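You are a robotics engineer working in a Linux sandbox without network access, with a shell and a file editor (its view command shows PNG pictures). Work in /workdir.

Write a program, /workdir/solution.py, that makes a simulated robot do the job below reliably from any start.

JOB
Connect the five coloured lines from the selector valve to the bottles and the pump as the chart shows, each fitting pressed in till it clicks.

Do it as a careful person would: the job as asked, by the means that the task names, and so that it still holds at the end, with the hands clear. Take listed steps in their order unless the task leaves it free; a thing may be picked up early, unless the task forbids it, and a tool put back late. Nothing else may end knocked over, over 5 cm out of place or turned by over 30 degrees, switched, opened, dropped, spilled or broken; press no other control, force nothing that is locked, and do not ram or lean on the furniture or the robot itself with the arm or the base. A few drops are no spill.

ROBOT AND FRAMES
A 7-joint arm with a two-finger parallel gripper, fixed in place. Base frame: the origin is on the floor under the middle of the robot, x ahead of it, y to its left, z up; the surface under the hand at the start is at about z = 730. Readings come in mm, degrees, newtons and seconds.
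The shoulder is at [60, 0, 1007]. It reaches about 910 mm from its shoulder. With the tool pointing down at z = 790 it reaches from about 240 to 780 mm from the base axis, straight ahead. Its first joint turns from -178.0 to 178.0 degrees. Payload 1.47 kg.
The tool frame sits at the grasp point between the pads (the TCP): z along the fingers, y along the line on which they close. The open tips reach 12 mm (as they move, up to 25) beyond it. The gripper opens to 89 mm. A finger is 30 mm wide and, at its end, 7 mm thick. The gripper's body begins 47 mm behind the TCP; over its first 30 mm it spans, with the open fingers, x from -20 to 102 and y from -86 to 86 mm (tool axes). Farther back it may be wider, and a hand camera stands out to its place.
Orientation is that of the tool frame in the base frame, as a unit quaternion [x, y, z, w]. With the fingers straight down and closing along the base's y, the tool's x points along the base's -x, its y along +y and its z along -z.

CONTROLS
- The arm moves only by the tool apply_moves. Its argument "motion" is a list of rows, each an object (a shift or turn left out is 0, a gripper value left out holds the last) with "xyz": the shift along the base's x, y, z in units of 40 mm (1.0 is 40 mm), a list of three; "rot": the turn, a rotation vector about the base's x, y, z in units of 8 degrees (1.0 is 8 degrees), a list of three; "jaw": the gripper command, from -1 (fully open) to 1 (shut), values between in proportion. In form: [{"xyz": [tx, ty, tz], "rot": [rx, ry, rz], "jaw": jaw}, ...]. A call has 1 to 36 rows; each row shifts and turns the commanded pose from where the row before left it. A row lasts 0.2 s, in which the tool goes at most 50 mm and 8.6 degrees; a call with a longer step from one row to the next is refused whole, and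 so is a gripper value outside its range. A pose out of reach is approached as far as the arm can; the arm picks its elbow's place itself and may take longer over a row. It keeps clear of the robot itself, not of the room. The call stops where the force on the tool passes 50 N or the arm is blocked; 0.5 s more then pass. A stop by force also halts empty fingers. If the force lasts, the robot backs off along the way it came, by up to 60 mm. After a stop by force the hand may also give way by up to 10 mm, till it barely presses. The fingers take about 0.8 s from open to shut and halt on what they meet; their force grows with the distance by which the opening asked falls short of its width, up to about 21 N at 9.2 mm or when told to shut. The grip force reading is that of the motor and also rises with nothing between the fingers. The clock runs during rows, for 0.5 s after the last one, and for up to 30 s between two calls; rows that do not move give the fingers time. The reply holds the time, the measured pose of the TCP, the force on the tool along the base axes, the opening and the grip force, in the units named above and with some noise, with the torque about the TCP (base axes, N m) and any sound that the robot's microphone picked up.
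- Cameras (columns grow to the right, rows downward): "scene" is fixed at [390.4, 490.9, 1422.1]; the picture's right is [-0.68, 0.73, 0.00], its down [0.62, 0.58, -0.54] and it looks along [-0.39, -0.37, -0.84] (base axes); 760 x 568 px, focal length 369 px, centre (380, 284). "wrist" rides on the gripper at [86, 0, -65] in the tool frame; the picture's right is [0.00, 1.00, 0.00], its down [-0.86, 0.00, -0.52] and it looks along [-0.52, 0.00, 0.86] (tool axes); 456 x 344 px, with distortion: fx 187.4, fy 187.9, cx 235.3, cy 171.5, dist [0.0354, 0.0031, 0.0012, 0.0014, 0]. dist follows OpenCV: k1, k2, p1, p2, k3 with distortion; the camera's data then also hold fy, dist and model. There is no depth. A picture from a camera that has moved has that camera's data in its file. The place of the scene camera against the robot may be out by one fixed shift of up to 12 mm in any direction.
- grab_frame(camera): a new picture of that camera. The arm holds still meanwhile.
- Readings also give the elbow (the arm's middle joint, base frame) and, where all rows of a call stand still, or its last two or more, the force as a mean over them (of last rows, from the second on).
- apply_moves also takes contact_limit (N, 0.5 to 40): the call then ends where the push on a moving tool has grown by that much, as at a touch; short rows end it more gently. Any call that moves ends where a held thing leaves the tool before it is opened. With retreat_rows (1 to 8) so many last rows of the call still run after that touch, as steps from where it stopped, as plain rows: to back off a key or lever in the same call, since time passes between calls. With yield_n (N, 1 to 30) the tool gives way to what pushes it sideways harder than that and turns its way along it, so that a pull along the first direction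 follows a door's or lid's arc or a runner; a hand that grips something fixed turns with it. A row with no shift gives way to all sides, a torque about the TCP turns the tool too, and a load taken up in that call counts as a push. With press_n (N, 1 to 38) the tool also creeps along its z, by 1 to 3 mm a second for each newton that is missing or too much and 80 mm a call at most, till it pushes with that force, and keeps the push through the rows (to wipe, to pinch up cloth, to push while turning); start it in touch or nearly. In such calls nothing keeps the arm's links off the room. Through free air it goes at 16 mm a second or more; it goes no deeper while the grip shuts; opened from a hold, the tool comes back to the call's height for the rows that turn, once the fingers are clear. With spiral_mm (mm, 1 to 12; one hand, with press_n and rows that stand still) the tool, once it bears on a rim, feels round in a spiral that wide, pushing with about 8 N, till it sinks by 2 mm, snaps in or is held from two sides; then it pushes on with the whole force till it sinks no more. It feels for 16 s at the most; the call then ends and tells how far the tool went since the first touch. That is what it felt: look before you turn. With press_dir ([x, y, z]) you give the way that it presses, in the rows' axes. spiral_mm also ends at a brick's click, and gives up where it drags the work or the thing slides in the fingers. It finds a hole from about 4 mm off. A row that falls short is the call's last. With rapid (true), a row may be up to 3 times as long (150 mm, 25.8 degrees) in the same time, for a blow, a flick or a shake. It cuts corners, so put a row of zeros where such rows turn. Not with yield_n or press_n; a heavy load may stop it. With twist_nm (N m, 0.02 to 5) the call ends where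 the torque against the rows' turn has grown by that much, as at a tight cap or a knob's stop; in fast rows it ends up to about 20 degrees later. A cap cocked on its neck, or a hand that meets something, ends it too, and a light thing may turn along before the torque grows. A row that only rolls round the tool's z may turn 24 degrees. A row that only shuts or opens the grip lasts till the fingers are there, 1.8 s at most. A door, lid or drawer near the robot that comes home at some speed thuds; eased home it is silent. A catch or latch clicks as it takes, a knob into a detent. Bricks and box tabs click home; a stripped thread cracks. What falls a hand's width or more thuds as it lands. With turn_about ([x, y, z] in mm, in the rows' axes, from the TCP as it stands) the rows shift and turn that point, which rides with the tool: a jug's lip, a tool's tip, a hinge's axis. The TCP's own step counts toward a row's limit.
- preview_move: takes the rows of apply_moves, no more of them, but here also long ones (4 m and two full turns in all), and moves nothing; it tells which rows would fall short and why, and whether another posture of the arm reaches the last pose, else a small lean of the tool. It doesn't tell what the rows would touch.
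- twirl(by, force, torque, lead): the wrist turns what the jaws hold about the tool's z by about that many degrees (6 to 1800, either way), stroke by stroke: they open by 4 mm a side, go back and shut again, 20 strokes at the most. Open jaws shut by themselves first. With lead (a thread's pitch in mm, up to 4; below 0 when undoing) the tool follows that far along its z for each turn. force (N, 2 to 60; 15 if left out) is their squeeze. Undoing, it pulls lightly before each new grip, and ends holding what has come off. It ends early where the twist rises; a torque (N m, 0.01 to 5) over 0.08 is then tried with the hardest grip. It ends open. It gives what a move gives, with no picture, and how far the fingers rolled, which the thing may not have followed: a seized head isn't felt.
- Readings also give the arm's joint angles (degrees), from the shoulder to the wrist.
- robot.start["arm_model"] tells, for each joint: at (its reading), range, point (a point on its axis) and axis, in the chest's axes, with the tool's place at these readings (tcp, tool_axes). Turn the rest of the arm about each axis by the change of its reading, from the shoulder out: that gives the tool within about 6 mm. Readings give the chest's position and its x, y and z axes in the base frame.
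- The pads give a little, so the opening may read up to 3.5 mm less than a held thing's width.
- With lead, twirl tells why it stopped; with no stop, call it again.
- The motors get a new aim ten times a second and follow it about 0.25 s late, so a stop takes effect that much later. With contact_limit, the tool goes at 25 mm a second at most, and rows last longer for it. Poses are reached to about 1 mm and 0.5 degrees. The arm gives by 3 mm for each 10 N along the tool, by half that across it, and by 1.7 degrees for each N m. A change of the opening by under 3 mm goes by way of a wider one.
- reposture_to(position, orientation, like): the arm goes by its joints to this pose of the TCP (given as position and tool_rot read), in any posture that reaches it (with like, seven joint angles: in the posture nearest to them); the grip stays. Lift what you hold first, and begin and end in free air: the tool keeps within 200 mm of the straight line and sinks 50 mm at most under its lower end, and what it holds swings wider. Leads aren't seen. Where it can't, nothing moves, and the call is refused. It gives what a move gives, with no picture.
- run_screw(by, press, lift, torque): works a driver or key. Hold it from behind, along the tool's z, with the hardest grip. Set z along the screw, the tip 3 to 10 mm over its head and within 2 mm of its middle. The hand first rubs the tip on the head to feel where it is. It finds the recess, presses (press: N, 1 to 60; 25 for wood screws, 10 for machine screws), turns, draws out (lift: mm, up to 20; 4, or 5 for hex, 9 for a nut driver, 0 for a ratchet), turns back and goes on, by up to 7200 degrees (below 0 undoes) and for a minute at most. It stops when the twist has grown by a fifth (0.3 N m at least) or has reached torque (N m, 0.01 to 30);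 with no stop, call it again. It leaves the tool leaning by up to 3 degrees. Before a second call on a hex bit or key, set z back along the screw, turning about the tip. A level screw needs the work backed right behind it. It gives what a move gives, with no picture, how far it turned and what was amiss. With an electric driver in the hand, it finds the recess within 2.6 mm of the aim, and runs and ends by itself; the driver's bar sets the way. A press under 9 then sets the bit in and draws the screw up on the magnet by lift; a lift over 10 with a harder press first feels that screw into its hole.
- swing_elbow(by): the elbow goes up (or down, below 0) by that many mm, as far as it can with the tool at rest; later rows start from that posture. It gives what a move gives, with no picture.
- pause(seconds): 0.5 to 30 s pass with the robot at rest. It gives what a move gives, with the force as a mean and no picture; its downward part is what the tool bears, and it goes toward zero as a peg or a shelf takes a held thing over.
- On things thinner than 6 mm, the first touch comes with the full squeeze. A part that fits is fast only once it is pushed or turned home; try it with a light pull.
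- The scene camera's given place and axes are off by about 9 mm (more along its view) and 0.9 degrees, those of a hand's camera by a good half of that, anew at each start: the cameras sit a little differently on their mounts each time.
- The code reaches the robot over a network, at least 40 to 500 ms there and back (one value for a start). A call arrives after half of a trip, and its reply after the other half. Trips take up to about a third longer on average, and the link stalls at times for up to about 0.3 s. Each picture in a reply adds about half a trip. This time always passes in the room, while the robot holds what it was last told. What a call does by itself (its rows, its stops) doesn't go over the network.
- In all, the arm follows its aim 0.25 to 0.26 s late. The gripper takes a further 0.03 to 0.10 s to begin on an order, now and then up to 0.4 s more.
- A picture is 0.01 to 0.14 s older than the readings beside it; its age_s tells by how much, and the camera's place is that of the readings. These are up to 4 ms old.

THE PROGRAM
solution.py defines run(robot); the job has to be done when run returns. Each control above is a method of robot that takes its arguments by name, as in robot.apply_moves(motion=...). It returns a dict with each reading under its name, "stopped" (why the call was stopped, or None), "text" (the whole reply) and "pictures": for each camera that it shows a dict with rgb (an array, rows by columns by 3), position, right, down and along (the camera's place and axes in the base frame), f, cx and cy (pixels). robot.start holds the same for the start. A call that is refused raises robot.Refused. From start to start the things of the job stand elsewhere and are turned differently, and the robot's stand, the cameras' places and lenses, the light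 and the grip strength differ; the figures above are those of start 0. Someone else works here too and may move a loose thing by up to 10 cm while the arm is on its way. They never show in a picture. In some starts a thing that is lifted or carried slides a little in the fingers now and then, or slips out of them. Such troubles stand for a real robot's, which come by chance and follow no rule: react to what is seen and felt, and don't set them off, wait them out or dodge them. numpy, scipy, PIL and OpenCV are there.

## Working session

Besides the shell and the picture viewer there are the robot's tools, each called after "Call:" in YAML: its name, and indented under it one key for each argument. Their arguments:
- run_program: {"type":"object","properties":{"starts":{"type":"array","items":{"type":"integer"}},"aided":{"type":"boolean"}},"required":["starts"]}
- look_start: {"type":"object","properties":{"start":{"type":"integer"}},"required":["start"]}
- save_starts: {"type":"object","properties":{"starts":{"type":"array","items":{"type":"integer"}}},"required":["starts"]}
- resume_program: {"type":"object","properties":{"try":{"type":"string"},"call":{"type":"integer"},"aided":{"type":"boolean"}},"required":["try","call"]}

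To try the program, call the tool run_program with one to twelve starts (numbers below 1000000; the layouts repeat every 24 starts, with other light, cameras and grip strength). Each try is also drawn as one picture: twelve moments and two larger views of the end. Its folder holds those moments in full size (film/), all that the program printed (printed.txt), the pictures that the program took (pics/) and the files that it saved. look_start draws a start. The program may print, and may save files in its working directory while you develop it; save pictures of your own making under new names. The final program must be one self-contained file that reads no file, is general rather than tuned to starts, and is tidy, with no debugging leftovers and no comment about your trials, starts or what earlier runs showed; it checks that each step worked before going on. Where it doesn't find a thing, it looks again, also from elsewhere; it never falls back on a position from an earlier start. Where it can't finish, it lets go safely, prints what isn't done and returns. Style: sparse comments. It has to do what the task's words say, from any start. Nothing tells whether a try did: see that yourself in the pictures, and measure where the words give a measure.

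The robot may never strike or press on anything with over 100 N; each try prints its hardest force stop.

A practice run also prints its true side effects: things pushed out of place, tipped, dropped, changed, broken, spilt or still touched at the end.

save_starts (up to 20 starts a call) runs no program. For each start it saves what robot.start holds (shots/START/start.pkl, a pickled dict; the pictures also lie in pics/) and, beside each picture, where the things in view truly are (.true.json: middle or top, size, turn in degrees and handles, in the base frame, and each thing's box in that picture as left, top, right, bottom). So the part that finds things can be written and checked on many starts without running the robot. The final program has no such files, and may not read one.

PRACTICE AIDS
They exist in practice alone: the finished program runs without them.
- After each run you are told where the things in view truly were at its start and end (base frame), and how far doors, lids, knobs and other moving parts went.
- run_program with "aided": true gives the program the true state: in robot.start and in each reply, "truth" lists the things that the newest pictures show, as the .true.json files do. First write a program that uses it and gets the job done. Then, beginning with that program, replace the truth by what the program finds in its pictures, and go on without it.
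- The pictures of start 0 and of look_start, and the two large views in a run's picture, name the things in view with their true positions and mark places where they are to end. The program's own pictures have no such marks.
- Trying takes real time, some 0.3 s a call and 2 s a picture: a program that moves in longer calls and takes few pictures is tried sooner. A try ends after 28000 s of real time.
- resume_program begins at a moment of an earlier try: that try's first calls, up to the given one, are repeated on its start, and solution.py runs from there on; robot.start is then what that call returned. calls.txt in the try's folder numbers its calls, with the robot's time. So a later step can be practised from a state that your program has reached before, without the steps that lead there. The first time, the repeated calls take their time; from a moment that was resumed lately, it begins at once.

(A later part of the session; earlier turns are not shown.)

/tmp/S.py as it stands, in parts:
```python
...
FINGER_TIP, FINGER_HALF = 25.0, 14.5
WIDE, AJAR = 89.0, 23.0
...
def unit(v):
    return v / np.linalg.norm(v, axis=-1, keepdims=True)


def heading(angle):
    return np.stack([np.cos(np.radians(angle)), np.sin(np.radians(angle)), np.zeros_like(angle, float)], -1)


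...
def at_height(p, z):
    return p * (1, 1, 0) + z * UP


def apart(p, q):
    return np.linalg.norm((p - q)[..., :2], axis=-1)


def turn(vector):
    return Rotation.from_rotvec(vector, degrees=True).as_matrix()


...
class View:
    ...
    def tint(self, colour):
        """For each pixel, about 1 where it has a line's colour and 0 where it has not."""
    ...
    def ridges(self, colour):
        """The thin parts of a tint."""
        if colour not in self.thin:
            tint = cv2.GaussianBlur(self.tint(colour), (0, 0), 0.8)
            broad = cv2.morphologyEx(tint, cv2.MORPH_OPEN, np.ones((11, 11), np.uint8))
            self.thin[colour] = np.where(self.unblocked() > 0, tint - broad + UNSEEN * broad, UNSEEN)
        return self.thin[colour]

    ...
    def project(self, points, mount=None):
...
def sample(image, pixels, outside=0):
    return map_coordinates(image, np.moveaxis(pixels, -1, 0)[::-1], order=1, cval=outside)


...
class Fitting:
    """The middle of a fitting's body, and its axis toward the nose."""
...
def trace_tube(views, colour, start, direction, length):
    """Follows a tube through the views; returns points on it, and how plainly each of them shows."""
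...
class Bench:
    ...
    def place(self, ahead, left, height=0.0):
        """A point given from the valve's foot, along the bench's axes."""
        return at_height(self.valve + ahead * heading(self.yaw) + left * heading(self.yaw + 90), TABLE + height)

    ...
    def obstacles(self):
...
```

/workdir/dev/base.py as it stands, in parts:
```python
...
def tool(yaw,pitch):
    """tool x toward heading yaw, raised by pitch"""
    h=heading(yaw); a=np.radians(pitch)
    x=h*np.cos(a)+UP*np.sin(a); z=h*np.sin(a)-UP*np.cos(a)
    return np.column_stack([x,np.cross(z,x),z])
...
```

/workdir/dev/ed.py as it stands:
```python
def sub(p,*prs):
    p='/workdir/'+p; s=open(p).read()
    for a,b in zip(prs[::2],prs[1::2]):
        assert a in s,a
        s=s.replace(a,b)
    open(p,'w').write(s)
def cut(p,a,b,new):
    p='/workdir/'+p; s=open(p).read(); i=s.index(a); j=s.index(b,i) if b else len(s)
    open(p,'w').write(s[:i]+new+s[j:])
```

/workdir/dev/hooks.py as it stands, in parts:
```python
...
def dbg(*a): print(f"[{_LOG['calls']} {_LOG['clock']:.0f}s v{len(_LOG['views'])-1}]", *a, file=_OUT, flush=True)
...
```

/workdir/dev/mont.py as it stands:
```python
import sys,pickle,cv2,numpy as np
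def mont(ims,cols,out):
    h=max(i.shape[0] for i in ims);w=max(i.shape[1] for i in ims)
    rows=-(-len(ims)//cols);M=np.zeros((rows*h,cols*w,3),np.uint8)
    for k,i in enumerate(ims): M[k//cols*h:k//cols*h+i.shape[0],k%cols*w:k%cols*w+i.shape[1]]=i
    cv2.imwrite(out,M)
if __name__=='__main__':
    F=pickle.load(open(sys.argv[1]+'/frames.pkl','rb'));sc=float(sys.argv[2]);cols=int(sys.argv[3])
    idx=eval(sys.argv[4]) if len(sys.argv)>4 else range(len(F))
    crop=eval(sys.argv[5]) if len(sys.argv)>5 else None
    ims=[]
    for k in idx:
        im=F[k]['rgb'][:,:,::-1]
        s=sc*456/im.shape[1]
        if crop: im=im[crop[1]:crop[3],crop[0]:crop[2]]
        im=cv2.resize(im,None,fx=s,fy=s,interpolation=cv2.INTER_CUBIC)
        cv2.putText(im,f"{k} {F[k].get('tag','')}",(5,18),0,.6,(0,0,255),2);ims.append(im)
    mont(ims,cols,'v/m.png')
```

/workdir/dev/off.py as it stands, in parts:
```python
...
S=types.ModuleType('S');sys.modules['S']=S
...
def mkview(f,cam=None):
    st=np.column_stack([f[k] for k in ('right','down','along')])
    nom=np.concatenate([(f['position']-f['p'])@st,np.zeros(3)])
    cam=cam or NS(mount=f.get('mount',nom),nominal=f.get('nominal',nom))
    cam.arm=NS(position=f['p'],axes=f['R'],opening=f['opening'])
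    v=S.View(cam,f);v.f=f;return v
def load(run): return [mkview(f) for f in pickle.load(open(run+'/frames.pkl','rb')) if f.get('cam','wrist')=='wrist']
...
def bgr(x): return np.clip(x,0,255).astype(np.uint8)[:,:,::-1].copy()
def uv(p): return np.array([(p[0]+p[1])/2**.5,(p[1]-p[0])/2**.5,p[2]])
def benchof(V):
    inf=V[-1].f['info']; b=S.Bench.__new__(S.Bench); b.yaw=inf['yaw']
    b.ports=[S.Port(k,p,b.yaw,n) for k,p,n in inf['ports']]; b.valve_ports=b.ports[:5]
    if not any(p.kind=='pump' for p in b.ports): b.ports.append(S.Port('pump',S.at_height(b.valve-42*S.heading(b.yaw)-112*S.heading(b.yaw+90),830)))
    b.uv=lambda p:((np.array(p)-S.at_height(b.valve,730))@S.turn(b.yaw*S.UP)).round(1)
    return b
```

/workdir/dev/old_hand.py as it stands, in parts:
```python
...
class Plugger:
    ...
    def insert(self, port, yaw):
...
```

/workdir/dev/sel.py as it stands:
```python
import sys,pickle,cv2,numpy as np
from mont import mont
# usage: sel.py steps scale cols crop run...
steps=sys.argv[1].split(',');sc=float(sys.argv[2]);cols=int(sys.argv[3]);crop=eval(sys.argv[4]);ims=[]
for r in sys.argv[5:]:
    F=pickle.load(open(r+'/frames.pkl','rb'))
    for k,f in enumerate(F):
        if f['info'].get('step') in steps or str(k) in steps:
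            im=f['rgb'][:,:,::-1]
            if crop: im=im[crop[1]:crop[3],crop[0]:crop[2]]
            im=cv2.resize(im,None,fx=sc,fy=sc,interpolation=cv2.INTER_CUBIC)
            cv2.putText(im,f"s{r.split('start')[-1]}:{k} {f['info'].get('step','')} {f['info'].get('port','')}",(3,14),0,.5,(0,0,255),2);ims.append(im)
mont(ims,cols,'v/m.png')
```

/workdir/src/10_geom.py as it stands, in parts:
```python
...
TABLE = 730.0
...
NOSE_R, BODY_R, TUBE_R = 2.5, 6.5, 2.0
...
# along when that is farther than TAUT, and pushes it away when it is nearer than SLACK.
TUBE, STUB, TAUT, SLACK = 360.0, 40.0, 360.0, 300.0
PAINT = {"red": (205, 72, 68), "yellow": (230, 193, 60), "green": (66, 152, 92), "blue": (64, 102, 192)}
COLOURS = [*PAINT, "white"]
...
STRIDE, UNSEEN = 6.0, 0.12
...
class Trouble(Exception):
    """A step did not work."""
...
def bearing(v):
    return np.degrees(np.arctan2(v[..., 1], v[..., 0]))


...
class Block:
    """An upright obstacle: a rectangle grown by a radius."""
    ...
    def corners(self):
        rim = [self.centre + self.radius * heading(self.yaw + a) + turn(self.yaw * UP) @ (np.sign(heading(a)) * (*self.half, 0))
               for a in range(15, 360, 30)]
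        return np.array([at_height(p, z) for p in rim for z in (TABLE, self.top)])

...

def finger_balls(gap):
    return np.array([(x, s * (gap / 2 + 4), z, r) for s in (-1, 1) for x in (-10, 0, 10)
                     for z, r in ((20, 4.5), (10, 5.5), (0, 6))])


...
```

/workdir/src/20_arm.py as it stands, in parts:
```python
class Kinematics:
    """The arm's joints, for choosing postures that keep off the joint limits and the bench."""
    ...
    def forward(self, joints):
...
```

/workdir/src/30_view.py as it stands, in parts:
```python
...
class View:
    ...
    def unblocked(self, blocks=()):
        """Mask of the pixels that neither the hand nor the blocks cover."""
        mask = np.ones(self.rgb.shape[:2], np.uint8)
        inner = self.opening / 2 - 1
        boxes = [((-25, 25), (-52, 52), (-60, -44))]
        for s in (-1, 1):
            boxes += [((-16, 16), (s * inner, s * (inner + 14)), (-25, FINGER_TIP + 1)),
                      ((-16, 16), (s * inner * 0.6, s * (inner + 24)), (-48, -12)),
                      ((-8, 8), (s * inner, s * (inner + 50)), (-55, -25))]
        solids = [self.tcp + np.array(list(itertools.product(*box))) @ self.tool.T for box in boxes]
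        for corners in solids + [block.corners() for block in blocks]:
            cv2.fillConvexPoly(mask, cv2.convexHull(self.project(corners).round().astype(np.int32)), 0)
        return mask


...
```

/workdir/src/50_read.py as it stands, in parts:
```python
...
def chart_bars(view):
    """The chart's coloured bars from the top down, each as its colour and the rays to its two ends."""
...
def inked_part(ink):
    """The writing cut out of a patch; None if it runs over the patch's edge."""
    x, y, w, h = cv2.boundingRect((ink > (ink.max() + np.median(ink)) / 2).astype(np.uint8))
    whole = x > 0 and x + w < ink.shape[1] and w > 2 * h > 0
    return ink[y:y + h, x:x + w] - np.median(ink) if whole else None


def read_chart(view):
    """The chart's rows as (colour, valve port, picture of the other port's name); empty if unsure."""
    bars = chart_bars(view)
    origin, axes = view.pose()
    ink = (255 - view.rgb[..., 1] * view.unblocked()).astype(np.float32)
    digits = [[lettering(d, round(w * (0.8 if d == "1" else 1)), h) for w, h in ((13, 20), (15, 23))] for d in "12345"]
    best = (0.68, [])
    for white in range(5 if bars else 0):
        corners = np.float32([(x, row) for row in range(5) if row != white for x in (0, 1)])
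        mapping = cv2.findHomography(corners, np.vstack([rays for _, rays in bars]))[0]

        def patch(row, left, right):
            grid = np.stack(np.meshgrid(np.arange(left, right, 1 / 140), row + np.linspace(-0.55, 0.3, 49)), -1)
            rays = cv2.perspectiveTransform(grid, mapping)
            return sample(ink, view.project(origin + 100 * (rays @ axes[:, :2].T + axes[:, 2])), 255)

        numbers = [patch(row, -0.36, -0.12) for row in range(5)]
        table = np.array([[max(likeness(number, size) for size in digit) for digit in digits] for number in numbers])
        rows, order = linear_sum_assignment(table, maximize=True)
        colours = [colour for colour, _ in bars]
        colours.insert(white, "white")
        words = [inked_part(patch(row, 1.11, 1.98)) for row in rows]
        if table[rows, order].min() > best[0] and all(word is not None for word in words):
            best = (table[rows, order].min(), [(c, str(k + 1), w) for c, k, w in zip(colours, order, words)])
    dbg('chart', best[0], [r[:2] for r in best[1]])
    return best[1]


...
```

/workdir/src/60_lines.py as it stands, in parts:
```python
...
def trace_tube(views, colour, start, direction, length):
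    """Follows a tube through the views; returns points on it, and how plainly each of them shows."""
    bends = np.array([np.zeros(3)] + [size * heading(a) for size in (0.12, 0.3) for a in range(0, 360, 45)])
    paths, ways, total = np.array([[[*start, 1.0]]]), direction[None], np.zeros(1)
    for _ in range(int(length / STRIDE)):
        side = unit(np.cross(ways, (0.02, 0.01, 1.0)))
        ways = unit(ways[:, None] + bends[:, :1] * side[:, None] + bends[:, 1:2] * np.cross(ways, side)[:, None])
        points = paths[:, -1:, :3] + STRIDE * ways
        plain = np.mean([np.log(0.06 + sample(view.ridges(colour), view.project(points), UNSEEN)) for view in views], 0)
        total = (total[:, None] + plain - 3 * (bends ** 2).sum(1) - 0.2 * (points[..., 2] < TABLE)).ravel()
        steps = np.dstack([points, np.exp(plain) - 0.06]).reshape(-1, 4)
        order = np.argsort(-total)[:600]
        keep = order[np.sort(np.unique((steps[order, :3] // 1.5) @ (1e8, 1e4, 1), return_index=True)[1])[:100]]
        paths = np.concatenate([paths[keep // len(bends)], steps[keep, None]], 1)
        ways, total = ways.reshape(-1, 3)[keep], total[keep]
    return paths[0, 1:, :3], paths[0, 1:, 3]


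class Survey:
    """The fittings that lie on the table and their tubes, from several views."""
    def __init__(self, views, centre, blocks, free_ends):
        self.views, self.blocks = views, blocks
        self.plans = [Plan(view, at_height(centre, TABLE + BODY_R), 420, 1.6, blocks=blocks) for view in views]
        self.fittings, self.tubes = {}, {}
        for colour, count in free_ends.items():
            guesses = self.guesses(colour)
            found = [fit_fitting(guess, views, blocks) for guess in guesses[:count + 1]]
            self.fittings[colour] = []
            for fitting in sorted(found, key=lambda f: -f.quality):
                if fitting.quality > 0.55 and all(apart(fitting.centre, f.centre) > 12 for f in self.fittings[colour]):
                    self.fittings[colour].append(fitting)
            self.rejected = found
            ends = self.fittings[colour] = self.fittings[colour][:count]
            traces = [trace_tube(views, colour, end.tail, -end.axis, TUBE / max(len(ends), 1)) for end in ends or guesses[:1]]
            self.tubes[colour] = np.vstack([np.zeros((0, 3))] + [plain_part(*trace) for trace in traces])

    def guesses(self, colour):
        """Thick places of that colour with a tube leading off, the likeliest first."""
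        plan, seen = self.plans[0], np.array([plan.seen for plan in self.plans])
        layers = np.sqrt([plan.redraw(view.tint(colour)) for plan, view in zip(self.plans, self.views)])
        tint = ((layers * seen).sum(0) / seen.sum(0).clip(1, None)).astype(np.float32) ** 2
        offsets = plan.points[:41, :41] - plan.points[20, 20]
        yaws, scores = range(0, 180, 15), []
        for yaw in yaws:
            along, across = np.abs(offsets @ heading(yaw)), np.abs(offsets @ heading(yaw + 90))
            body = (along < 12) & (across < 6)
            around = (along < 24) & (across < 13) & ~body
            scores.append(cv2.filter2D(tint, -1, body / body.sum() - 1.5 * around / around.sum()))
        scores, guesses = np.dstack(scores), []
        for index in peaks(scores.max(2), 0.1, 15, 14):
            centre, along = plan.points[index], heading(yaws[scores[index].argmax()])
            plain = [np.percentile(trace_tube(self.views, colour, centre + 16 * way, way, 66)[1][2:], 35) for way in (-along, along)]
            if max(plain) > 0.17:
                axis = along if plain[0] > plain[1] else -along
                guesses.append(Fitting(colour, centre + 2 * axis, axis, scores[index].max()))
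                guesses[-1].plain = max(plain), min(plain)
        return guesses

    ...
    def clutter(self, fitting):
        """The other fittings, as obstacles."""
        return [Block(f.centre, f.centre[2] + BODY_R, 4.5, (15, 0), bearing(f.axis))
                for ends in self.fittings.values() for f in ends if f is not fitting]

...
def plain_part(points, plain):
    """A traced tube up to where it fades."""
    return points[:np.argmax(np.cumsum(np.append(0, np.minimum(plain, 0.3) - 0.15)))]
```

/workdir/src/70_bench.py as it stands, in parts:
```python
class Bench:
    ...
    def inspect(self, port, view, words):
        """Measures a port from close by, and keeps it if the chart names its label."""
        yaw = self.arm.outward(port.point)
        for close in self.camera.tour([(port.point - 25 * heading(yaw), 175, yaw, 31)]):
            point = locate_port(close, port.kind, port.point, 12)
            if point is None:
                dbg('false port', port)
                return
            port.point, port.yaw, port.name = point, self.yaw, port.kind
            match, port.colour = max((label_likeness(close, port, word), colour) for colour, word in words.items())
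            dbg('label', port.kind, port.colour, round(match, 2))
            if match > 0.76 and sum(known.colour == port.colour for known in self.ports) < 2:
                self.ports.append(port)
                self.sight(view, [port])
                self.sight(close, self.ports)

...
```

View /workdir/v/m.png

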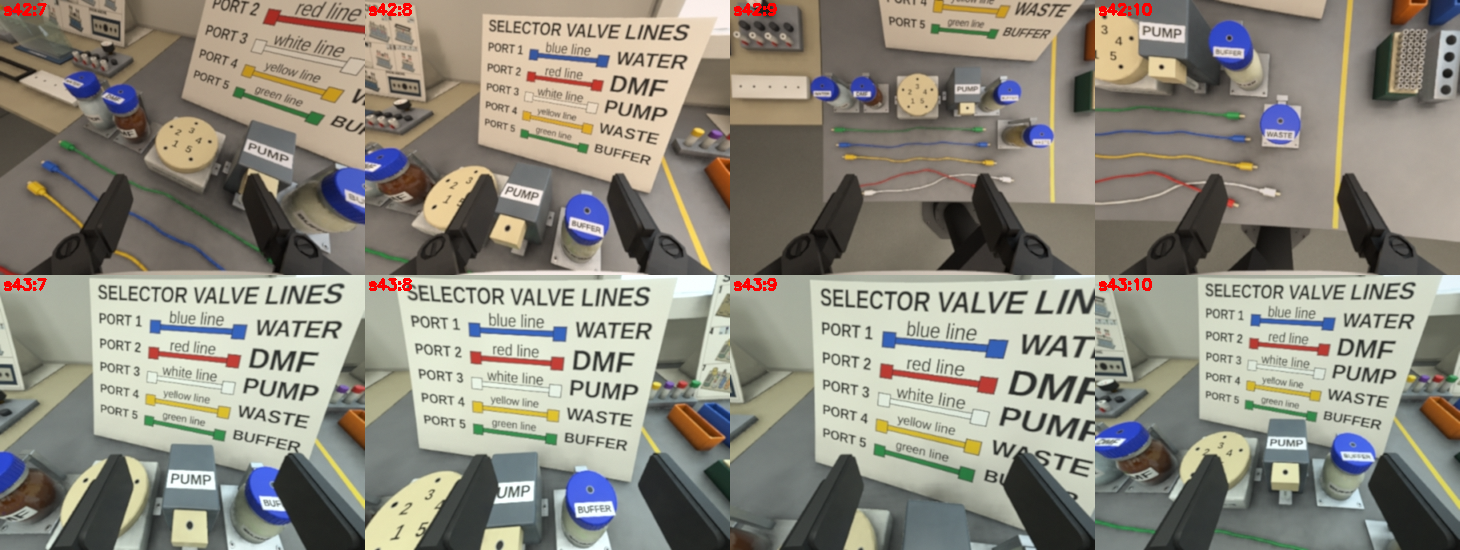

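```bash
cd /workdir && sed -n 1,28p src/50_read.py; cat > dev/t.py <<'E'
from off import *
oi=S.inked_part; ims=[]
def ip(ink):
    r=oi(ink); ims.append(cv2.cvtColor(ink.clip(0,255).astype(np.uint8),cv2.COLOR_GRAY2BGR)); 
    if r is None: ims[-1][:4,:,2]=255
    else: cv2.putText(ims[-1],str(r.shape),(0,10),0,.35,(0,255,0))
    return r
S.inked_part=ip; S.dbg=print
for r,ks in ((42,(8,)),(43,(7,8,10))):
  V=load(f'runs/017_start{r}')
  for k in ks:
    v=V[k]; b=S.chart_bars(v); print([(c,(r*v.focal+v.middle).round().tolist()) for c,r in b]); n=len(ims); print(len(S.read_chart(v))); ims[n:]=ims[n+10:n+15]
    print([ (c,v.tint(c)[50:220,190:260].max()) for c in S.PAINT], v.f['rgb'][150:175,230][::2].tolist() if k==7 else '')
mont([cv2.resize(i,None,fx=2,fy=2) for i in ims],5,'v/m.png')
E
python3 dev/t.py
```

```text
def lettering(text, width, height):
    """Ink of a text, stretched to a size in pixels, with a margin."""
    page = np.zeros((160, 110 * len(text)), np.uint8)
    cv2.putText(page, text, (15, 125), cv2.FONT_HERSHEY_SIMPLEX, 4, 255, 12)
    x, y, w, h = cv2.boundingRect(page)
    ink = cv2.resize(page[y:y + h, x:x + w], (width, height), interpolation=cv2.INTER_AREA)
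    return cv2.GaussianBlur(np.pad(ink.astype(np.float32), 3), (0, 0), 1.2)


def likeness(ink, pattern):
    return float(cv2.matchTemplate(ink, pattern, cv2.TM_CCOEFF_NORMED).max())


def read_valve(view, points):
    """The valve's ports, named by the digits beside them."""
    digits = [lettering(d, 12 if d == "1" else 16, 23) for d in "12345"]
    centre, readings = np.mean(points, 0), []
    scale = apart(points[0], centre) / PORT_CIRCLE
    for upright in bearing(points[0] - centre) + 36.0 * np.arange(10):
        inks = [-Plan(view, centre + 0.53 * (p - centre), 10 * scale, scale / 2, upright).rgb[..., 0] for p in points]
        table = np.array([[likeness(ink, digit) for digit in digits] for ink in inks])
        rows, order = linear_sum_assignment(table, maximize=True)
        readings.append((table[rows, order].mean(), wrap(upright), list(order)))
    dbg('digits', np.sort([r[0] for r in readings])[-2:])
    quality, upright, order = max(readings)
    return [Port("valve", p, upright, str(k + 1)) for p, k in zip(points, order)] if quality > 0.6 else []


[('blue', [[211.0, 69.0], [297.0, 77.0]]), ('red', [[208.0, 96.0], [290.0, 107.0]]), ('yellow', [[202.0, 145.0], [278.0, 160.0]]), ('green', [[199.0, 167.0], [272.0, 185.0]])]
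chart 0.8343161344528198 [('blue', '1'), ('red', '2'), ('white', '3'), ('yellow', '4'), ('green', '5')]
5
[('red', np.float32(0.9577582)), ('yellow', np.float32(0.9819841)), ('green', np.float32(0.9207416)), ('blue', np.float32(0.92624223))] 
[('blue', [[194.0, 65.0], [299.0, 72.0]]), ('red', [[192.0, 98.0], [292.0, 107.0]]), ('yellow', [[188.0, 156.0], [280.0, 171.0]]), ('green', [[186.0, 182.0], [274.0, 200.0]])]
chart 0.68 []
0
[('red', np.float32(0.9814531)), ('yellow', np.float32(1.0115335)), ('green', np.float32(0.9027987)), ('blue', np.float32(1.1157295))] [[166, 172, 156], [167, 172, 157], [172, 177, 160], [212, 216, 197], [222, 226, 203], [190, 182, 123], [212, 188, 66], [208, 185, 71], [188, 182, 135], [221, 226, 205], [221, 227, 207], [220, 225, 206], [220, 224, 205]]
[('blue', [[138.0, 70.0], [244.0, 74.0]]), ('red', [[139.0, 104.0], [240.0, 111.0]]), ('yellow', [[141.0, 165.0], [235.0, 175.0]]), ('green', [[142.0, 192.0], [233.0, 205.0]])]
chart 0.68 []
0
[('red', np.float32(0.99900264)), ('yellow', np.float32(1.0280987)), ('green', np.float32(0.9883868)), ('blue', np.float32(1.1303879))] 
[('blue', [[201.0, 57.0], [292.0, 62.0]]), ('red', [[199.0, 86.0], [286.0, 94.0]]), ('yellow', [[195.0, 138.0], [276.0, 150.0]]), ('green', [[193.0, 162.0], [271.0, 176.0]])]
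chart 0.68 []
0
[('red', np.float32(0.9384577)), ('yellow', np.float32(0.984056)), ('green', np.float32(0.9550023)), ('blue', np.float32(1.0522834))] 
```

View /workdir/v/m.png

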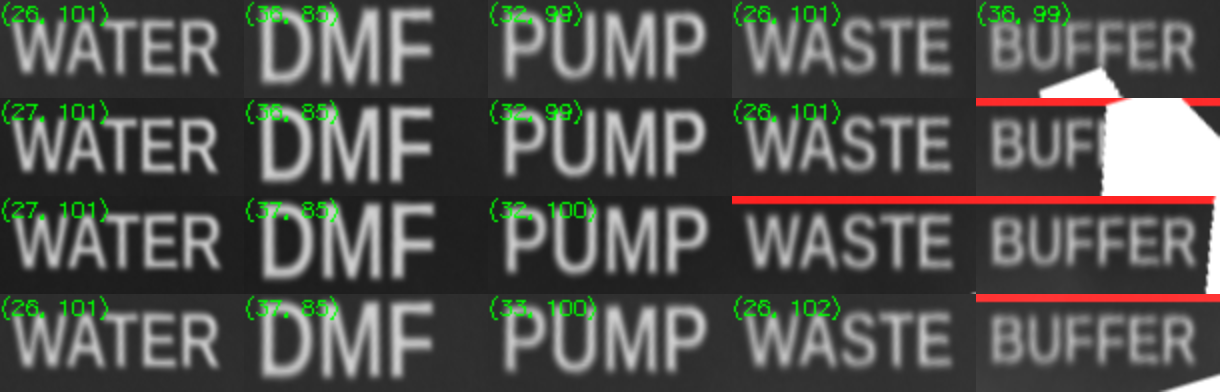

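```bash
cd /workdir && python3 - <<'E'
import sys; sys.path.insert(0,'dev')
from ed import *
sub('src/30_view.py',"        inner = self.opening / 2 - 1\n","        inner, reach = self.opening / 2 - 1, FINGER_TIP + 1 - 12 * (self.opening / WIDE) ** 3\n","(-25, FINGER_TIP + 1)","(-25, reach)")
sub('src/50_read.py',"(255 - view.rgb[..., 1] * view.unblocked())","(255 - view.rgb[..., 1])","np.linspace(-0.55, 0.3, 49)","np.linspace(-0.62, 0.3, 53)",
"whole = x > 0 and x + w < ink.shape[1] and w > 2 * h > 0","whole = min(x, y, ink.shape[1] - x - w, ink.shape[0] - y - h) > 0 and w > 2 * h")
sub('src/70_bench.py',"match > 0.76","match > 0.72")
E
cat > dev/t.py <<'E'
from off import *
for r in sorted(glob.glob('runs/01[567]*')):
  F=pickle.load(open(r+'/frames.pkl','rb'))
  print(r,[len(S.read_chart(mkview(f))) for f in F[7:16] if f['R'][2,2]>-.5])
E
python3 dev/t.py; grep -E "seen|MOVE|fresh|TROUBLE|touch" runs/017_start30/dbg.txt | sed -n 33,39p | cut -c1-200;  tail -22 runs/017_start33/dbg.txt | cut -c1-200; python3 dev/sel.py 76,77,78,83,84,85 1 3 None runs/017_start30; cp v/m.png v/m2.png;  python3 dev/sel.py 72,73,74,76,79,80 1 3 None runs/017_start33
```

```text
runs/015_start0 [0, 0, 0, 0, 0, 0]
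runs/015_start19 [0, 0, 0, 0, 0, 0]
runs/015_start3 [0, 0, 0, 0, 0, 0]
runs/015_start7 [0, 0, 0, 0, 0, 0]
runs/016_start0 [5]
runs/016_start3 [0, 0, 0, 5]
runs/017_start26 [5]
runs/017_start30 [5]
runs/017_start31 [5]
runs/017_start32 [5]
runs/017_start33 [5]
runs/017_start41 [0, 5]
runs/017_start42 [0, 5]
runs/017_start43 [0, 5, 0, 5, 0, 0, 0, 0]
[850 1112s v72] seen {'green': [([-76, 212, 6], 90, 5, 0.85), ([-75, -184, 7], -88, 6, 0.81)]}
[850 1112s v72] MOVE green bottle grip (6, 10) via [-285, 70, 405] front [-115, -171, 162] yaw -14 landing [-212, 41, 6]
[863 1128s v74] fresh 0.89 [ 0.15 -0.31  1.73] 10 5
[865 1133s v74] touch [ 0.06 -0.13 -0.45] [ 0.15 -0.21 -0.13]
[937 1225s v79] seen {'green': [([-67, 78, 7], 80, 8, 0.84)]}
[962 1249s v85] TROUBLE its tube cannot be followed
[977 1266s v88] seen {'green': [([-67, 79, 7], 80, 6, 0.84)]}
[729 1157s v67] grasp [ 0.43  0.86 -0.11] [-0.02 -0.03  0.1 ] 12.7
[753 1194s v69] press [0. 0.] -1.1/0.2 0.3/1.9 0.6/6.9 [-1.99  0.05] 12.6
[764 1213s v69] heard snap
[764 1213s v69] press [-0.86 -1.5 ] -1.4/0.3 0.9/1.3 2.7/3.1 3.8/4.0 4.8/6.5 5.8/8.7 6.5/10.6 9.5/8.2 [-1.29 -1.15] 12.4
[767 1218s v69] pull [ 0.64  1.36 -3.24] 0.4
[773 1228s v69] home [-0.3  -0.95 10.89] -1.2
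[791 1258s v69] posture [ 87.   3.   3. 118.  -9.  40.  23.] [75.2, 3.1, 15.1, 117.9, -10.0, 40.2, 23.8]
[792 1260s v69] posture [ 91.   4.   3. 114. -16.  46.  44.] [77.8, 4.5, 15.9, 114.1, -17.5, 46.4, 45.2]
[803 1272s v72] seen {'green': [([-92, 218, 6], 91, 5, 0.86), ([-79, -179, 6], -88, 5, 0.83)]}
[803 1272s v72] costs [('g', 218, '5', 76), ('g', 218, 'bottle', -11), ('g', -179, 'bottle', -18)] cover {'green': 0.0}
[803 1272s v72] MOVE green bottle grip (10, -6) via [-320, -35, 350] front [-113, -171, 164] yaw -14 landing [-193, 54, 6]
[816 1292s v74] fresh 0.85 [0.07 0.02 0.61] 7 5
[817 1296s v74] TROUBLE the fingers came down on something
[836 1320s v77] seen {'green': [([-92, 218, 6], 92, 4, 0.87), ([-81, -177, 8], -90, 4, 0.76)]}
[836 1320s v77] costs [('g', 218, '5', 76), ('g', 218, 'bottle', -11), ('g', -177, 'bottle', -17)] cover {'green': 0.0}
[836 1320s v77] MOVE green bottle grip (10, -6) via [-320, -35, 350] front [-112, -171, 164] yaw -14 landing [-193, 53, 6]
[849 1342s v79] fresh 0.65 [0.   0.8  1.21] 12 4
[853 1350s v79] touch [ 0.47 -0.16 -0.28] [ 0.11  0.11 -0.01]
[854 1351s v79] grasp [ 0.37 -0.16 -0.38] [-0.16 -0.28  0.18] 12.7
[860 1360s v80] TROUBLE the hand was held up on its way
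[862 1364s v80] heard thud
[862 1364s v80] real time 1163 cpu 76
```

View /workdir/v/m2.png

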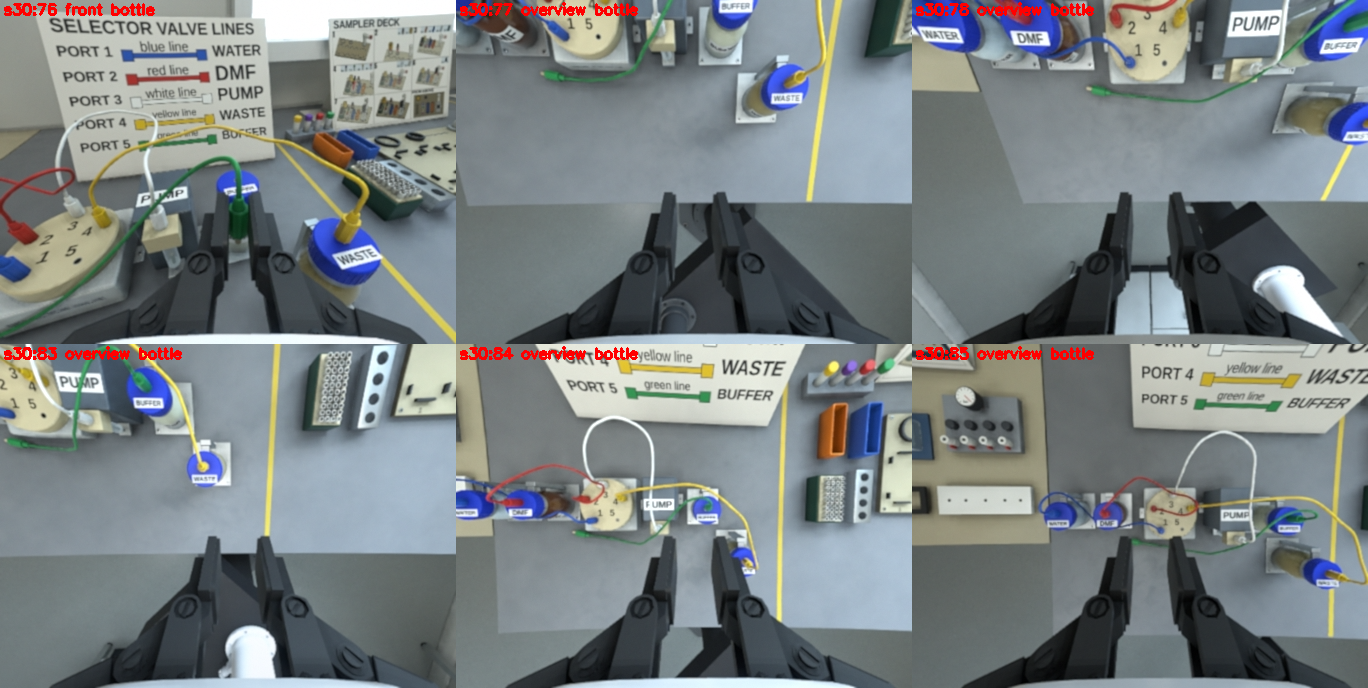

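View /workdir/v/m.png

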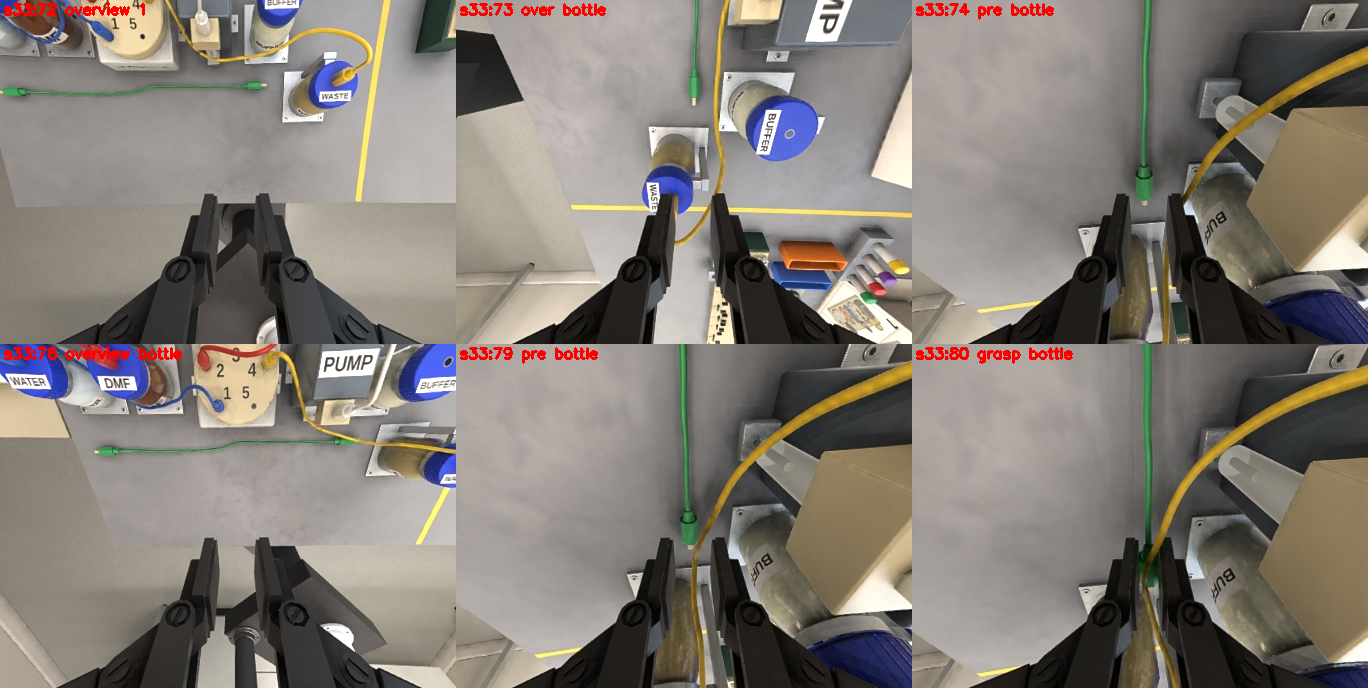

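```bash
cd /workdir && cat > dev/tow.py <<'E'
from off import *
import re
from scipy.optimize import least_squares
D=[]
for r in sorted(sum([glob.glob(g) for g in sys.argv[1:]],[])):
    F=pickle.load(open(r+'/frames.pkl','rb'))
    if 'ports' not in F[-1]['info']: continue
    N=pickle.load(open(r+'/log.pkl','rb'))['notes']; s=int(r.split('start')[-1])
    K=S.Kinematics(pickle.load(open(f'shots/{s%24}/start.pkl','rb')))
    inf=F[-1]['info']; valve=S.at_height(np.mean([p for k,p,n in inf['ports'][:5]],0),730); R=S.turn(inf['yaw']*S.UP); U=lambda p:(np.array(p)-valve)@R
    done=set()
    for l in open(r+'/dbg.txt'):
        m=re.match(r'\[(\d+) \S+ v(\d+)\] MOVE (\w+) (\w+).*via (\[.*?\]).*landing (\[.*?\])',l)
        if not m or m[3] in done: continue
        done.add(m[3]); k=int(m[2])
        st=[f['info'].get('step') for f in F[k+1:k+8]]
        if st[:5]!=['over','pre','grasp','front','overview']: continue
        T=lambda fs:[np.array(t['centre']) for f in fs for t in f['truth'] if t['name']==m[3]+' fitting']
        a=[p for p in T(F[k-2:k+1]) if S.apart(p,F[k+3]['p'])>100]; b=[p for p in T(F[k+5:k+8]) if S.apart(p,F[k+4]['p'])>100 and p[2]<795]
        if not a or not b: print('lost',r,l[:100]); continue
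        ns=[n for n in N if F[k+3]['call']<=n[0]<=F[k+4]['call']+6]
        P=np.array([U(n[3]) for n in ns]); tool=K.forward(np.array([n[6] for n in ns]))[1]
        c,ax=F[k+4]['info']['held']; C=P+(tool@c)@R; A=(tool@-ax)@R
        t=np.linspace(0,len(P)-1,60); I=lambda X:np.column_stack([np.interp(t,range(len(P)),X[:,i]) for i in range(3)])
        D.append((f'{s} {m[3][0]}{m[4][0]}',I(C),S.unit(I(A)),U(a[-1]),U(b[-1]),m[5],eval(m[6])))
pickle.dump(D,open('/tmp/tow.pkl','wb'))
C,A,a,b=[np.array([d[i] for d in D]) for i in (1,2,3,4)]
def sim(x):
    sp=a.copy()
    for i in range(60):
        bend=C[:,i]+A[:,i]*(x[0],x[0],x[3]); h=(bend-sp)[:,2]; d=S.apart(bend,sp)
        far,near=[np.sqrt(np.maximum(L**2-h**2,1)) for L in x[1:3]]
        sp=sp+S.at_height(sp-bend,0)*(np.clip(d,near,far)/d-1)[:,None]
    return sp
best=min((least_squares(lambda x:(sim(x)-b)[:,:2].ravel(),x0,loss='soft_l1',f_scale=15,diff_step=.02) for x0 in ([40,360,300,40],[90,310,250,40],[60,340,280,20])),key=lambda f:f.cost)
print(best.x,best.cost)
for d,p in zip(D,sim(best.x)):
    if S.apart(d[4],np.array(d[6]))>35 or S.apart(d[4],p)>35: print(d[0],'from',d[1][0,:2].round(),'via',d[5],'pred',d[6][:2],'real',d[4][:2].round(),'fit',p[:2].round())
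print(len(D))
E
python3 dev/tow.py 'runs/01[67]*'
```

```text
[ 91.83 335.42 215.06  57.16] 23715.56856126652
0 wp from [-194.  163.] via [-145, 140, 80] pred [-350, -38] real [-208. -163.] fit [-188. -173.]
0 rb from [-257.  201.] via [-215, 210, 80] pred [-221, -99] real [-205.  -68.] fit [-208.  -50.]
0 yb from [-155. -160.] via [-250, -245, 80] pred [-160, 46] real [-137.   -6.] fit [-148.    6.]
0 bb from [-131.  211.] via [-285, 35, 350] pred [-207, -20] real [-247.  205.] fit [-229.  102.]
0 gb from [-90. 234.] via [-320, 0, 405] pred [-251, -4] real [-271. -122.] fit [-199.   -1.]
3 yb from [-218. -192.] via [-215, -175, 80] pred [-168, 39] real [-139.    7.] fit [-155.    4.]
3 wp from [-91. 122.] via [-250, 175, 405] pred [-201, 165] real [-151.  139.] fit [-151.  149.]
3 bb from [-130.  206.] via [-285, 35, 350] pred [-203, -23] real [-207.   95.] fit [-221.   90.]
3 gb from [ -89. -175.] via [-285, 70, 405] pred [-209, 39] real [-125.   62.] fit [-161.   31.]
26 rb from [-242.  223.] via [-285, 210, 80] pred [-225, -96] real [-225.  -59.] fit [-216.  -48.]
26 wp from [-238. -249.] via [-180, -175, 80] pred [-208, 155] real [-199.  116.] fit [-193.  126.]
26 yb from [-176. -166.] via [-285, -280, 150] pred [-194, 31] real [-173.  -32.] fit [-179.   -1.]
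26 bb from [-149.  166.] via [-320, 280, 80] pred [-210, -25] real [-196.   21.] fit [-196.   27.]
26 gb from [ -94. -190.] via [-320, -35, 350] pred [-205, 44] real [-241. -150.] fit [-218.  -22.]
30 wp from [-213. -243.] via [-180, -175, 80] pred [-214, 154] real [-188.  121.] fit [-197.  125.]
30 yb from [-179. -197.] via [-250, -210, 80] pred [-161, 41] real [-135.    4.] fit [-152.    5.]
30 bb from [-129.  211.] via [-320, 0, 350] pred [-213, -22] real [-154.   -1.] fit [-244.   83.]
30 gb from [-77. 212.] via [-285, 70, 405] pred [-212, 41] real [-66.  80.] fit [-164.   29.]
31 yb from [-167. -185.] via [-250, -210, 80] pred [-162, 43] real [-136.    7.] fit [-152.    6.]
31 wp from [-215. -197.] via [-180, -175, 80] pred [-199, 163] real [-175.  123.] fit [-184.  131.]
31 bb from [-127.  212.] via [-285, 35, 350] pred [-205, -20] real [-233.  162.] fit [-224.   94.]
31 gb from [-82. 265.] via [-250, 70, 405] pred [-195, 55] real [-232.  -78.] fit [-145.   39.]
32 yb from [-225. -154.] via [-215, -175, 80] pred [-161, 42] real [-135.    9.] fit [-148.    7.]
32 wp from [-177. -241.] via [-180, -175, 80] pred [-196, 168] real [-164.  121.] fit [-180.  134.]
32 bb from [-129.  211.] via [-285, 35, 350] pred [-205, -20] real [-223.  159.] fit [-224.   95.]
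33 yb from [-165. -175.] via [-250, -210, 80] pred [-162, 41] real [-137.    8.] fit [-152.    5.]
33 wp from [-202. -187.] via [-180, -175, 80] pred [-193, 166] real [-169.  130.] fit [-179.  135.]
33 bb from [-135.  214.] via [-320, 0, 350] pred [-207, -27] real [-240.  163.] fit [-237.   67.]
41 wp from [-211. -181.] via [-180, -140, 80] pred [-193, 166] real [-167.  131.] fit [-181.  134.]
41 bb from [-131.  210.] via [-285, 35, 350] pred [-200, -28] real [-232.  166.] fit [-213.   81.]
41 gb from [-94. 232.] via [-250, 35, 405] pred [-204, 36] real [ -59. -106.] fit [-150.   21.]
39
```

```bash
cd /workdir && cat >> dev/off.py <<'E'
def draw(views,sets,sc=1,cols=3):
    ims=[]
    for v in views:
        im=cv2.resize(bgr(v.rgb),None,fx=sc,fy=sc)
        for P,c in sets:
            if len(P):
                for q in v.project(np.array(P)): cv2.circle(im,tuple(((q+.5)*sc).astype(int).tolist()),1,c,-1)
        ims.append(im)
    mont(ims,cols,'v/m.png')
def rounds(V):
    R={}
    for k,v in enumerate(V):
        if v.f['info'].get('step')=='overview': R.setdefault(v.f['info']['round'],[]).append(k)
    return list(R.values())
E
cat > dev/t.py <<'E'
from off import *
V=load('runs/017_start30'); b=benchof(V); vs=V[80:86]
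port=[p for p in b.ports if abs(b.uv(p.point)[1]+198)<9][0]
P,pl=S.trace_tube(vs,'green',port.point+30*S.UP,S.UP,382)
print(b.uv(P[::4]).round().tolist()); print(pl[::2])
f=[np.array(t['centre']) for t in vs[1].f['truth'] if t['name']=='green fitting' and t['centre'][2]<800][0]
f=S.Fitting('green',f,S.heading(125)); Q,ql=S.trace_tube(vs,'green',f.tail,-f.axis,360)
print(b.uv(Q[::4]).round().tolist()); print(ql[::2])
draw(vs,[(P,(0,0,255)),(Q,(255,0,255))])
E
python3 dev/t.py
```

```text
[[-4.0, -198.0, 146.0], [5.0, -193.0, 167.0], [10.0, -176.0, 182.0], [4.0, -163.0, 202.0], [-3.0, -156.0, 223.0], [-7.0, -153.0, 247.0], [-10.0, -152.0, 271.0], [-10.0, -152.0, 295.0], [-10.0, -154.0, 318.0], [-7.0, -156.0, 342.0], [-5.0, -159.0, 366.0], [-3.0, -162.0, 390.0], [0.0, -166.0, 413.0], [-1.0, -166.0, 437.0], [-3.0, -167.0, 461.0], [-6.0, -167.0, 485.0]]
[0.2  0.22 0.17 0.13 0.18 0.2  0.17 0.12 0.13 0.13 0.12 0.12 0.16 0.16 0.16 0.16 0.16 0.16 0.16 0.16 0.16 0.16 0.16 0.16 0.15 0.16 0.12 0.12 0.12 0.12 0.12 0.12]
[[-70.0, 56.0, 8.0], [-73.0, 33.0, 14.0], [-74.0, 10.0, 23.0], [-76.0, -11.0, 34.0], [-78.0, -31.0, 46.0], [-77.0, -51.0, 60.0], [-75.0, -68.0, 76.0], [-70.0, -84.0, 94.0], [-60.0, -98.0, 110.0], [-49.0, -113.0, 125.0], [-33.0, -127.0, 136.0], [-15.0, -141.0, 143.0], [1.0, -158.0, 150.0], [10.0, -179.0, 156.0], [4.0, -198.0, 168.0]]
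[0.37 0.31 0.32 0.31 0.33 0.3  0.29 0.3  0.33 0.32 0.32 0.38 0.36 0.39 0.38 0.41 0.35 0.3  0.28 0.23 0.27 0.36 0.36 0.25 0.23 0.16 0.2  0.17 0.11 0.11]
```

View /workdir/v/m.png

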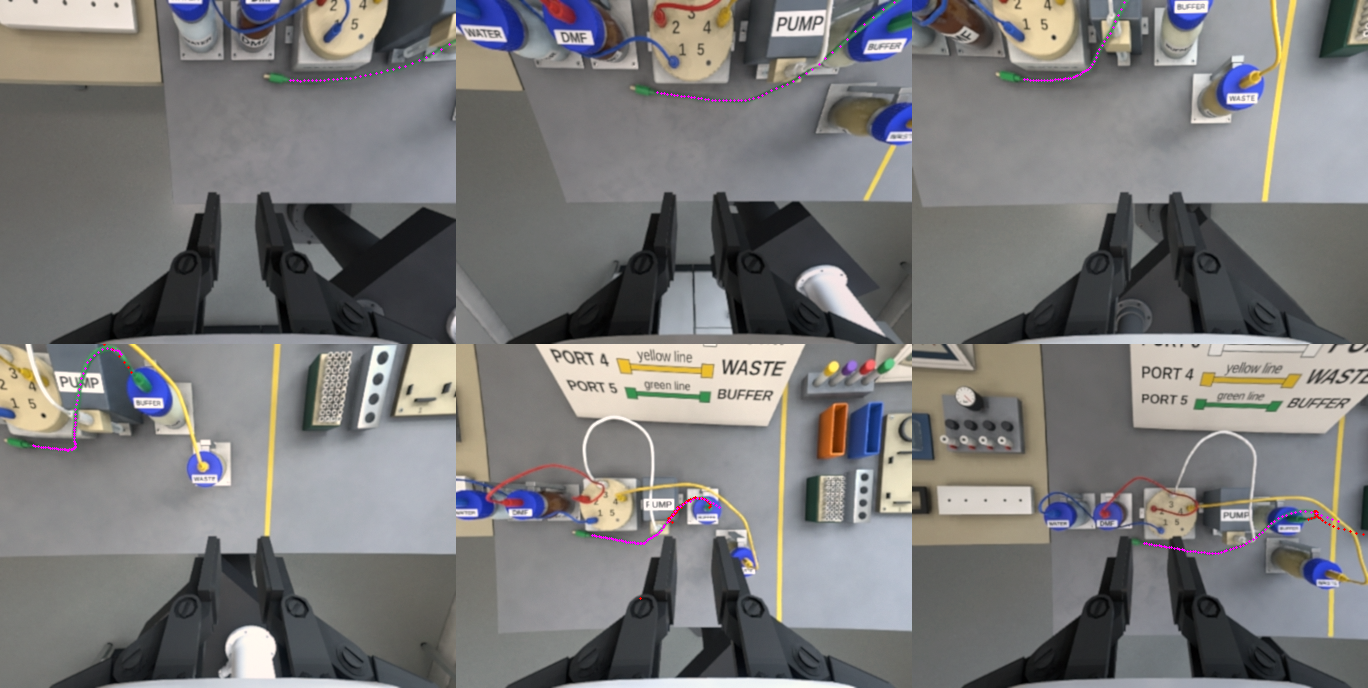

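```bash
cd /workdir && python3 - <<'E'
import sys; sys.path.insert(0,'dev')
from ed import *
sub('src/10_geom.py','''def finger_balls(''','''class Cloud:
    """Points on hanging tubes as an obstacle, which gives way a little."""

    def __init__(self, points):
        self.tree, self.flat = KDTree(points), KDTree(points[:, :2])

    def beside(self, points):
        return self.flat.query(points[..., :2])[0] + GIVE

    def distance(self, points):
        return self.tree.query(points)[0] + GIVE


def finger_balls(''',"TUBE, STUB, TAUT, SLACK = 360.0, 40.0, 360.0, 300.0\n","TUBE, STUB, TAUT, SLACK = 360.0, 65.0, 330.0, 235.0\nGIVE = 10.0\n")
sub('src/60_lines.py','''        plain = np.mean([np.log(0.06 + sample(view.ridges(colour), view.project(points), UNSEEN)) for view in views], 0)
''','''        shown = np.sort([np.log(0.06 + sample(view.ridges(colour), view.project(points), UNSEEN)) for view in views], 0)
        plain = np.minimum(shown.mean(0), shown[-2])
''')
sub('src/60_lines.py','''        self.fittings, self.tubes = {}, {}
''','''        self.space = np.mgrid[-380:381:5, -380:381:5, 2:200:5].reshape(3, -1).T + centre
        self.hanging = Cloud(np.vstack([np.zeros((1, 3))] + [
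            points[points[:, 2] > TABLE + 15] for points, _ in self.carve(set(COLOURS) - set(free_ends))]))
        self.fittings, self.tubes = {}, {}
''','''    def guesses(self''','''    def carve(self, colours):
        """For each colour, the points at which all views that see them show its tube, and how plainly."""
        pixels = [view.project(self.space) for view in self.views] if colours else []
        seen = np.array([sample(view.unblocked(), p) > 0 for view, p in zip(self.views, pixels)])
        for colour in colours:
            shown = np.array([sample(cv2.dilate(view.ridges(colour), None), p) for view, p in zip(self.views, pixels)])
            votes = ((shown > 0.3) & seen).sum(0)
            keep = (votes >= 2 + (colour == "white")) & (votes > 0.7 * seen.sum(0))
            yield self.space[keep], shown.sum(0)[keep]

    def whole_tube(self, colour):
        """A tube traced both ways from where it shows best."""
        points, shown = next(self.carve([colour]))
        if len(points) < 10:
            raise Trouble("it is nowhere to be seen")
        tubes = []
        for _ in range(4):
            seed = points[shown.argmax()]
            distance = np.linalg.norm(points - seed, axis=1)
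            along = np.linalg.svd(points[distance < 25] - seed)[2][0]
            back, forth = (plain_part(*trace_tube(self.views, colour, seed, way, TUBE)) for way in (-along, along))
            tubes.append(np.vstack([back[::-1], seed, forth]))
            shown = shown * (distance > 50)
        return max(tubes, key=len)

    def guesses(self''','''        """The other fittings, as obstacles."""
        return [Block(f.centre, f.centre[2] + BODY_R, 4.5, (15, 0), bearing(f.axis))
                for ends''','''        """The hanging tubes and the other fittings, as obstacles."""
        return [self.hanging] + [Block(f.centre, f.centre[2] + BODY_R, 4.5, (15, 0), bearing(f.axis))
                                 for ends''')
E
cat > dev/t.py <<'E'
from off import *
import time
ims=[]
for s in (26,30,31,32,33,41):
    V=load(f'runs/017_start{s}'); b=benchof(V); R=rounds(V); vs=[V[k] for k in R[8]]
    t=time.time(); sv=S.Survey(vs,b.place(-130,0),b.obstacles(),{'green':2}); t=time.time()-t
    im=np.full((330,700,3),110,np.uint8); px=lambda p:(350-b.uv(p)[...,1]).astype(int); py=lambda p:(60-b.uv(p)[...,0]).astype(int)
    for bl in b.obstacles(): cv2.polylines(im,[np.column_stack([px(bl.corners()[::2]),py(bl.corners()[::2])])],1,(0,0,0))
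    for c,(P,_) in zip(['red','yellow','blue','white'],sv.carve(['red','yellow','blue','white'])):
        for p in P[P[:,2]>745]: cv2.circle(im,(int(px(p)),int(py(p))),2,S.PAINT.get(c,(255,255,255))[::-1],-1)
    T=sv.whole_tube('green')
    for p in T: cv2.circle(im,(int(px(p)),int(py(p))),2,(0,255,0),-1)
    print(s,round(t,1),len(T),b.uv(T[[0,-1]]).tolist())
    ims.append(np.hstack([im,bgr(vs[1].rgb)[:330]])[:250])
mont(ims,1,'v/m.png'); im=cv2.imread('v/m.png'); cv2.imwrite('v/m.png',cv2.resize(np.hstack([im[:750],im[750:]]),None,fx=.68,fy=.68,interpolation=cv2.INTER_AREA))
E
python3 dev/t.py
```

```text
26 1.5 121 [[-88.4, 163.3, 7.0], [-21.4, -239.0, -323.6]]
30 1.4 121 [[-76.3, 162.0, 0.1], [12.3, -227.7, -331.8]]
31 1.4 121 [[1.8, -245.4, -327.1], [-71.7, 163.4, 1.1]]
32 1.4 121 [[-35.9, 297.3, -344.8], [-90.8, -119.9, 5.7]]
33 1.5 121 [[-29.0, 292.5, -334.8], [-79.9, -131.8, 5.5]]
41 1.2 121 [[-32.8, 329.8, -337.0], [-81.4, -116.1, 1.1]]
```

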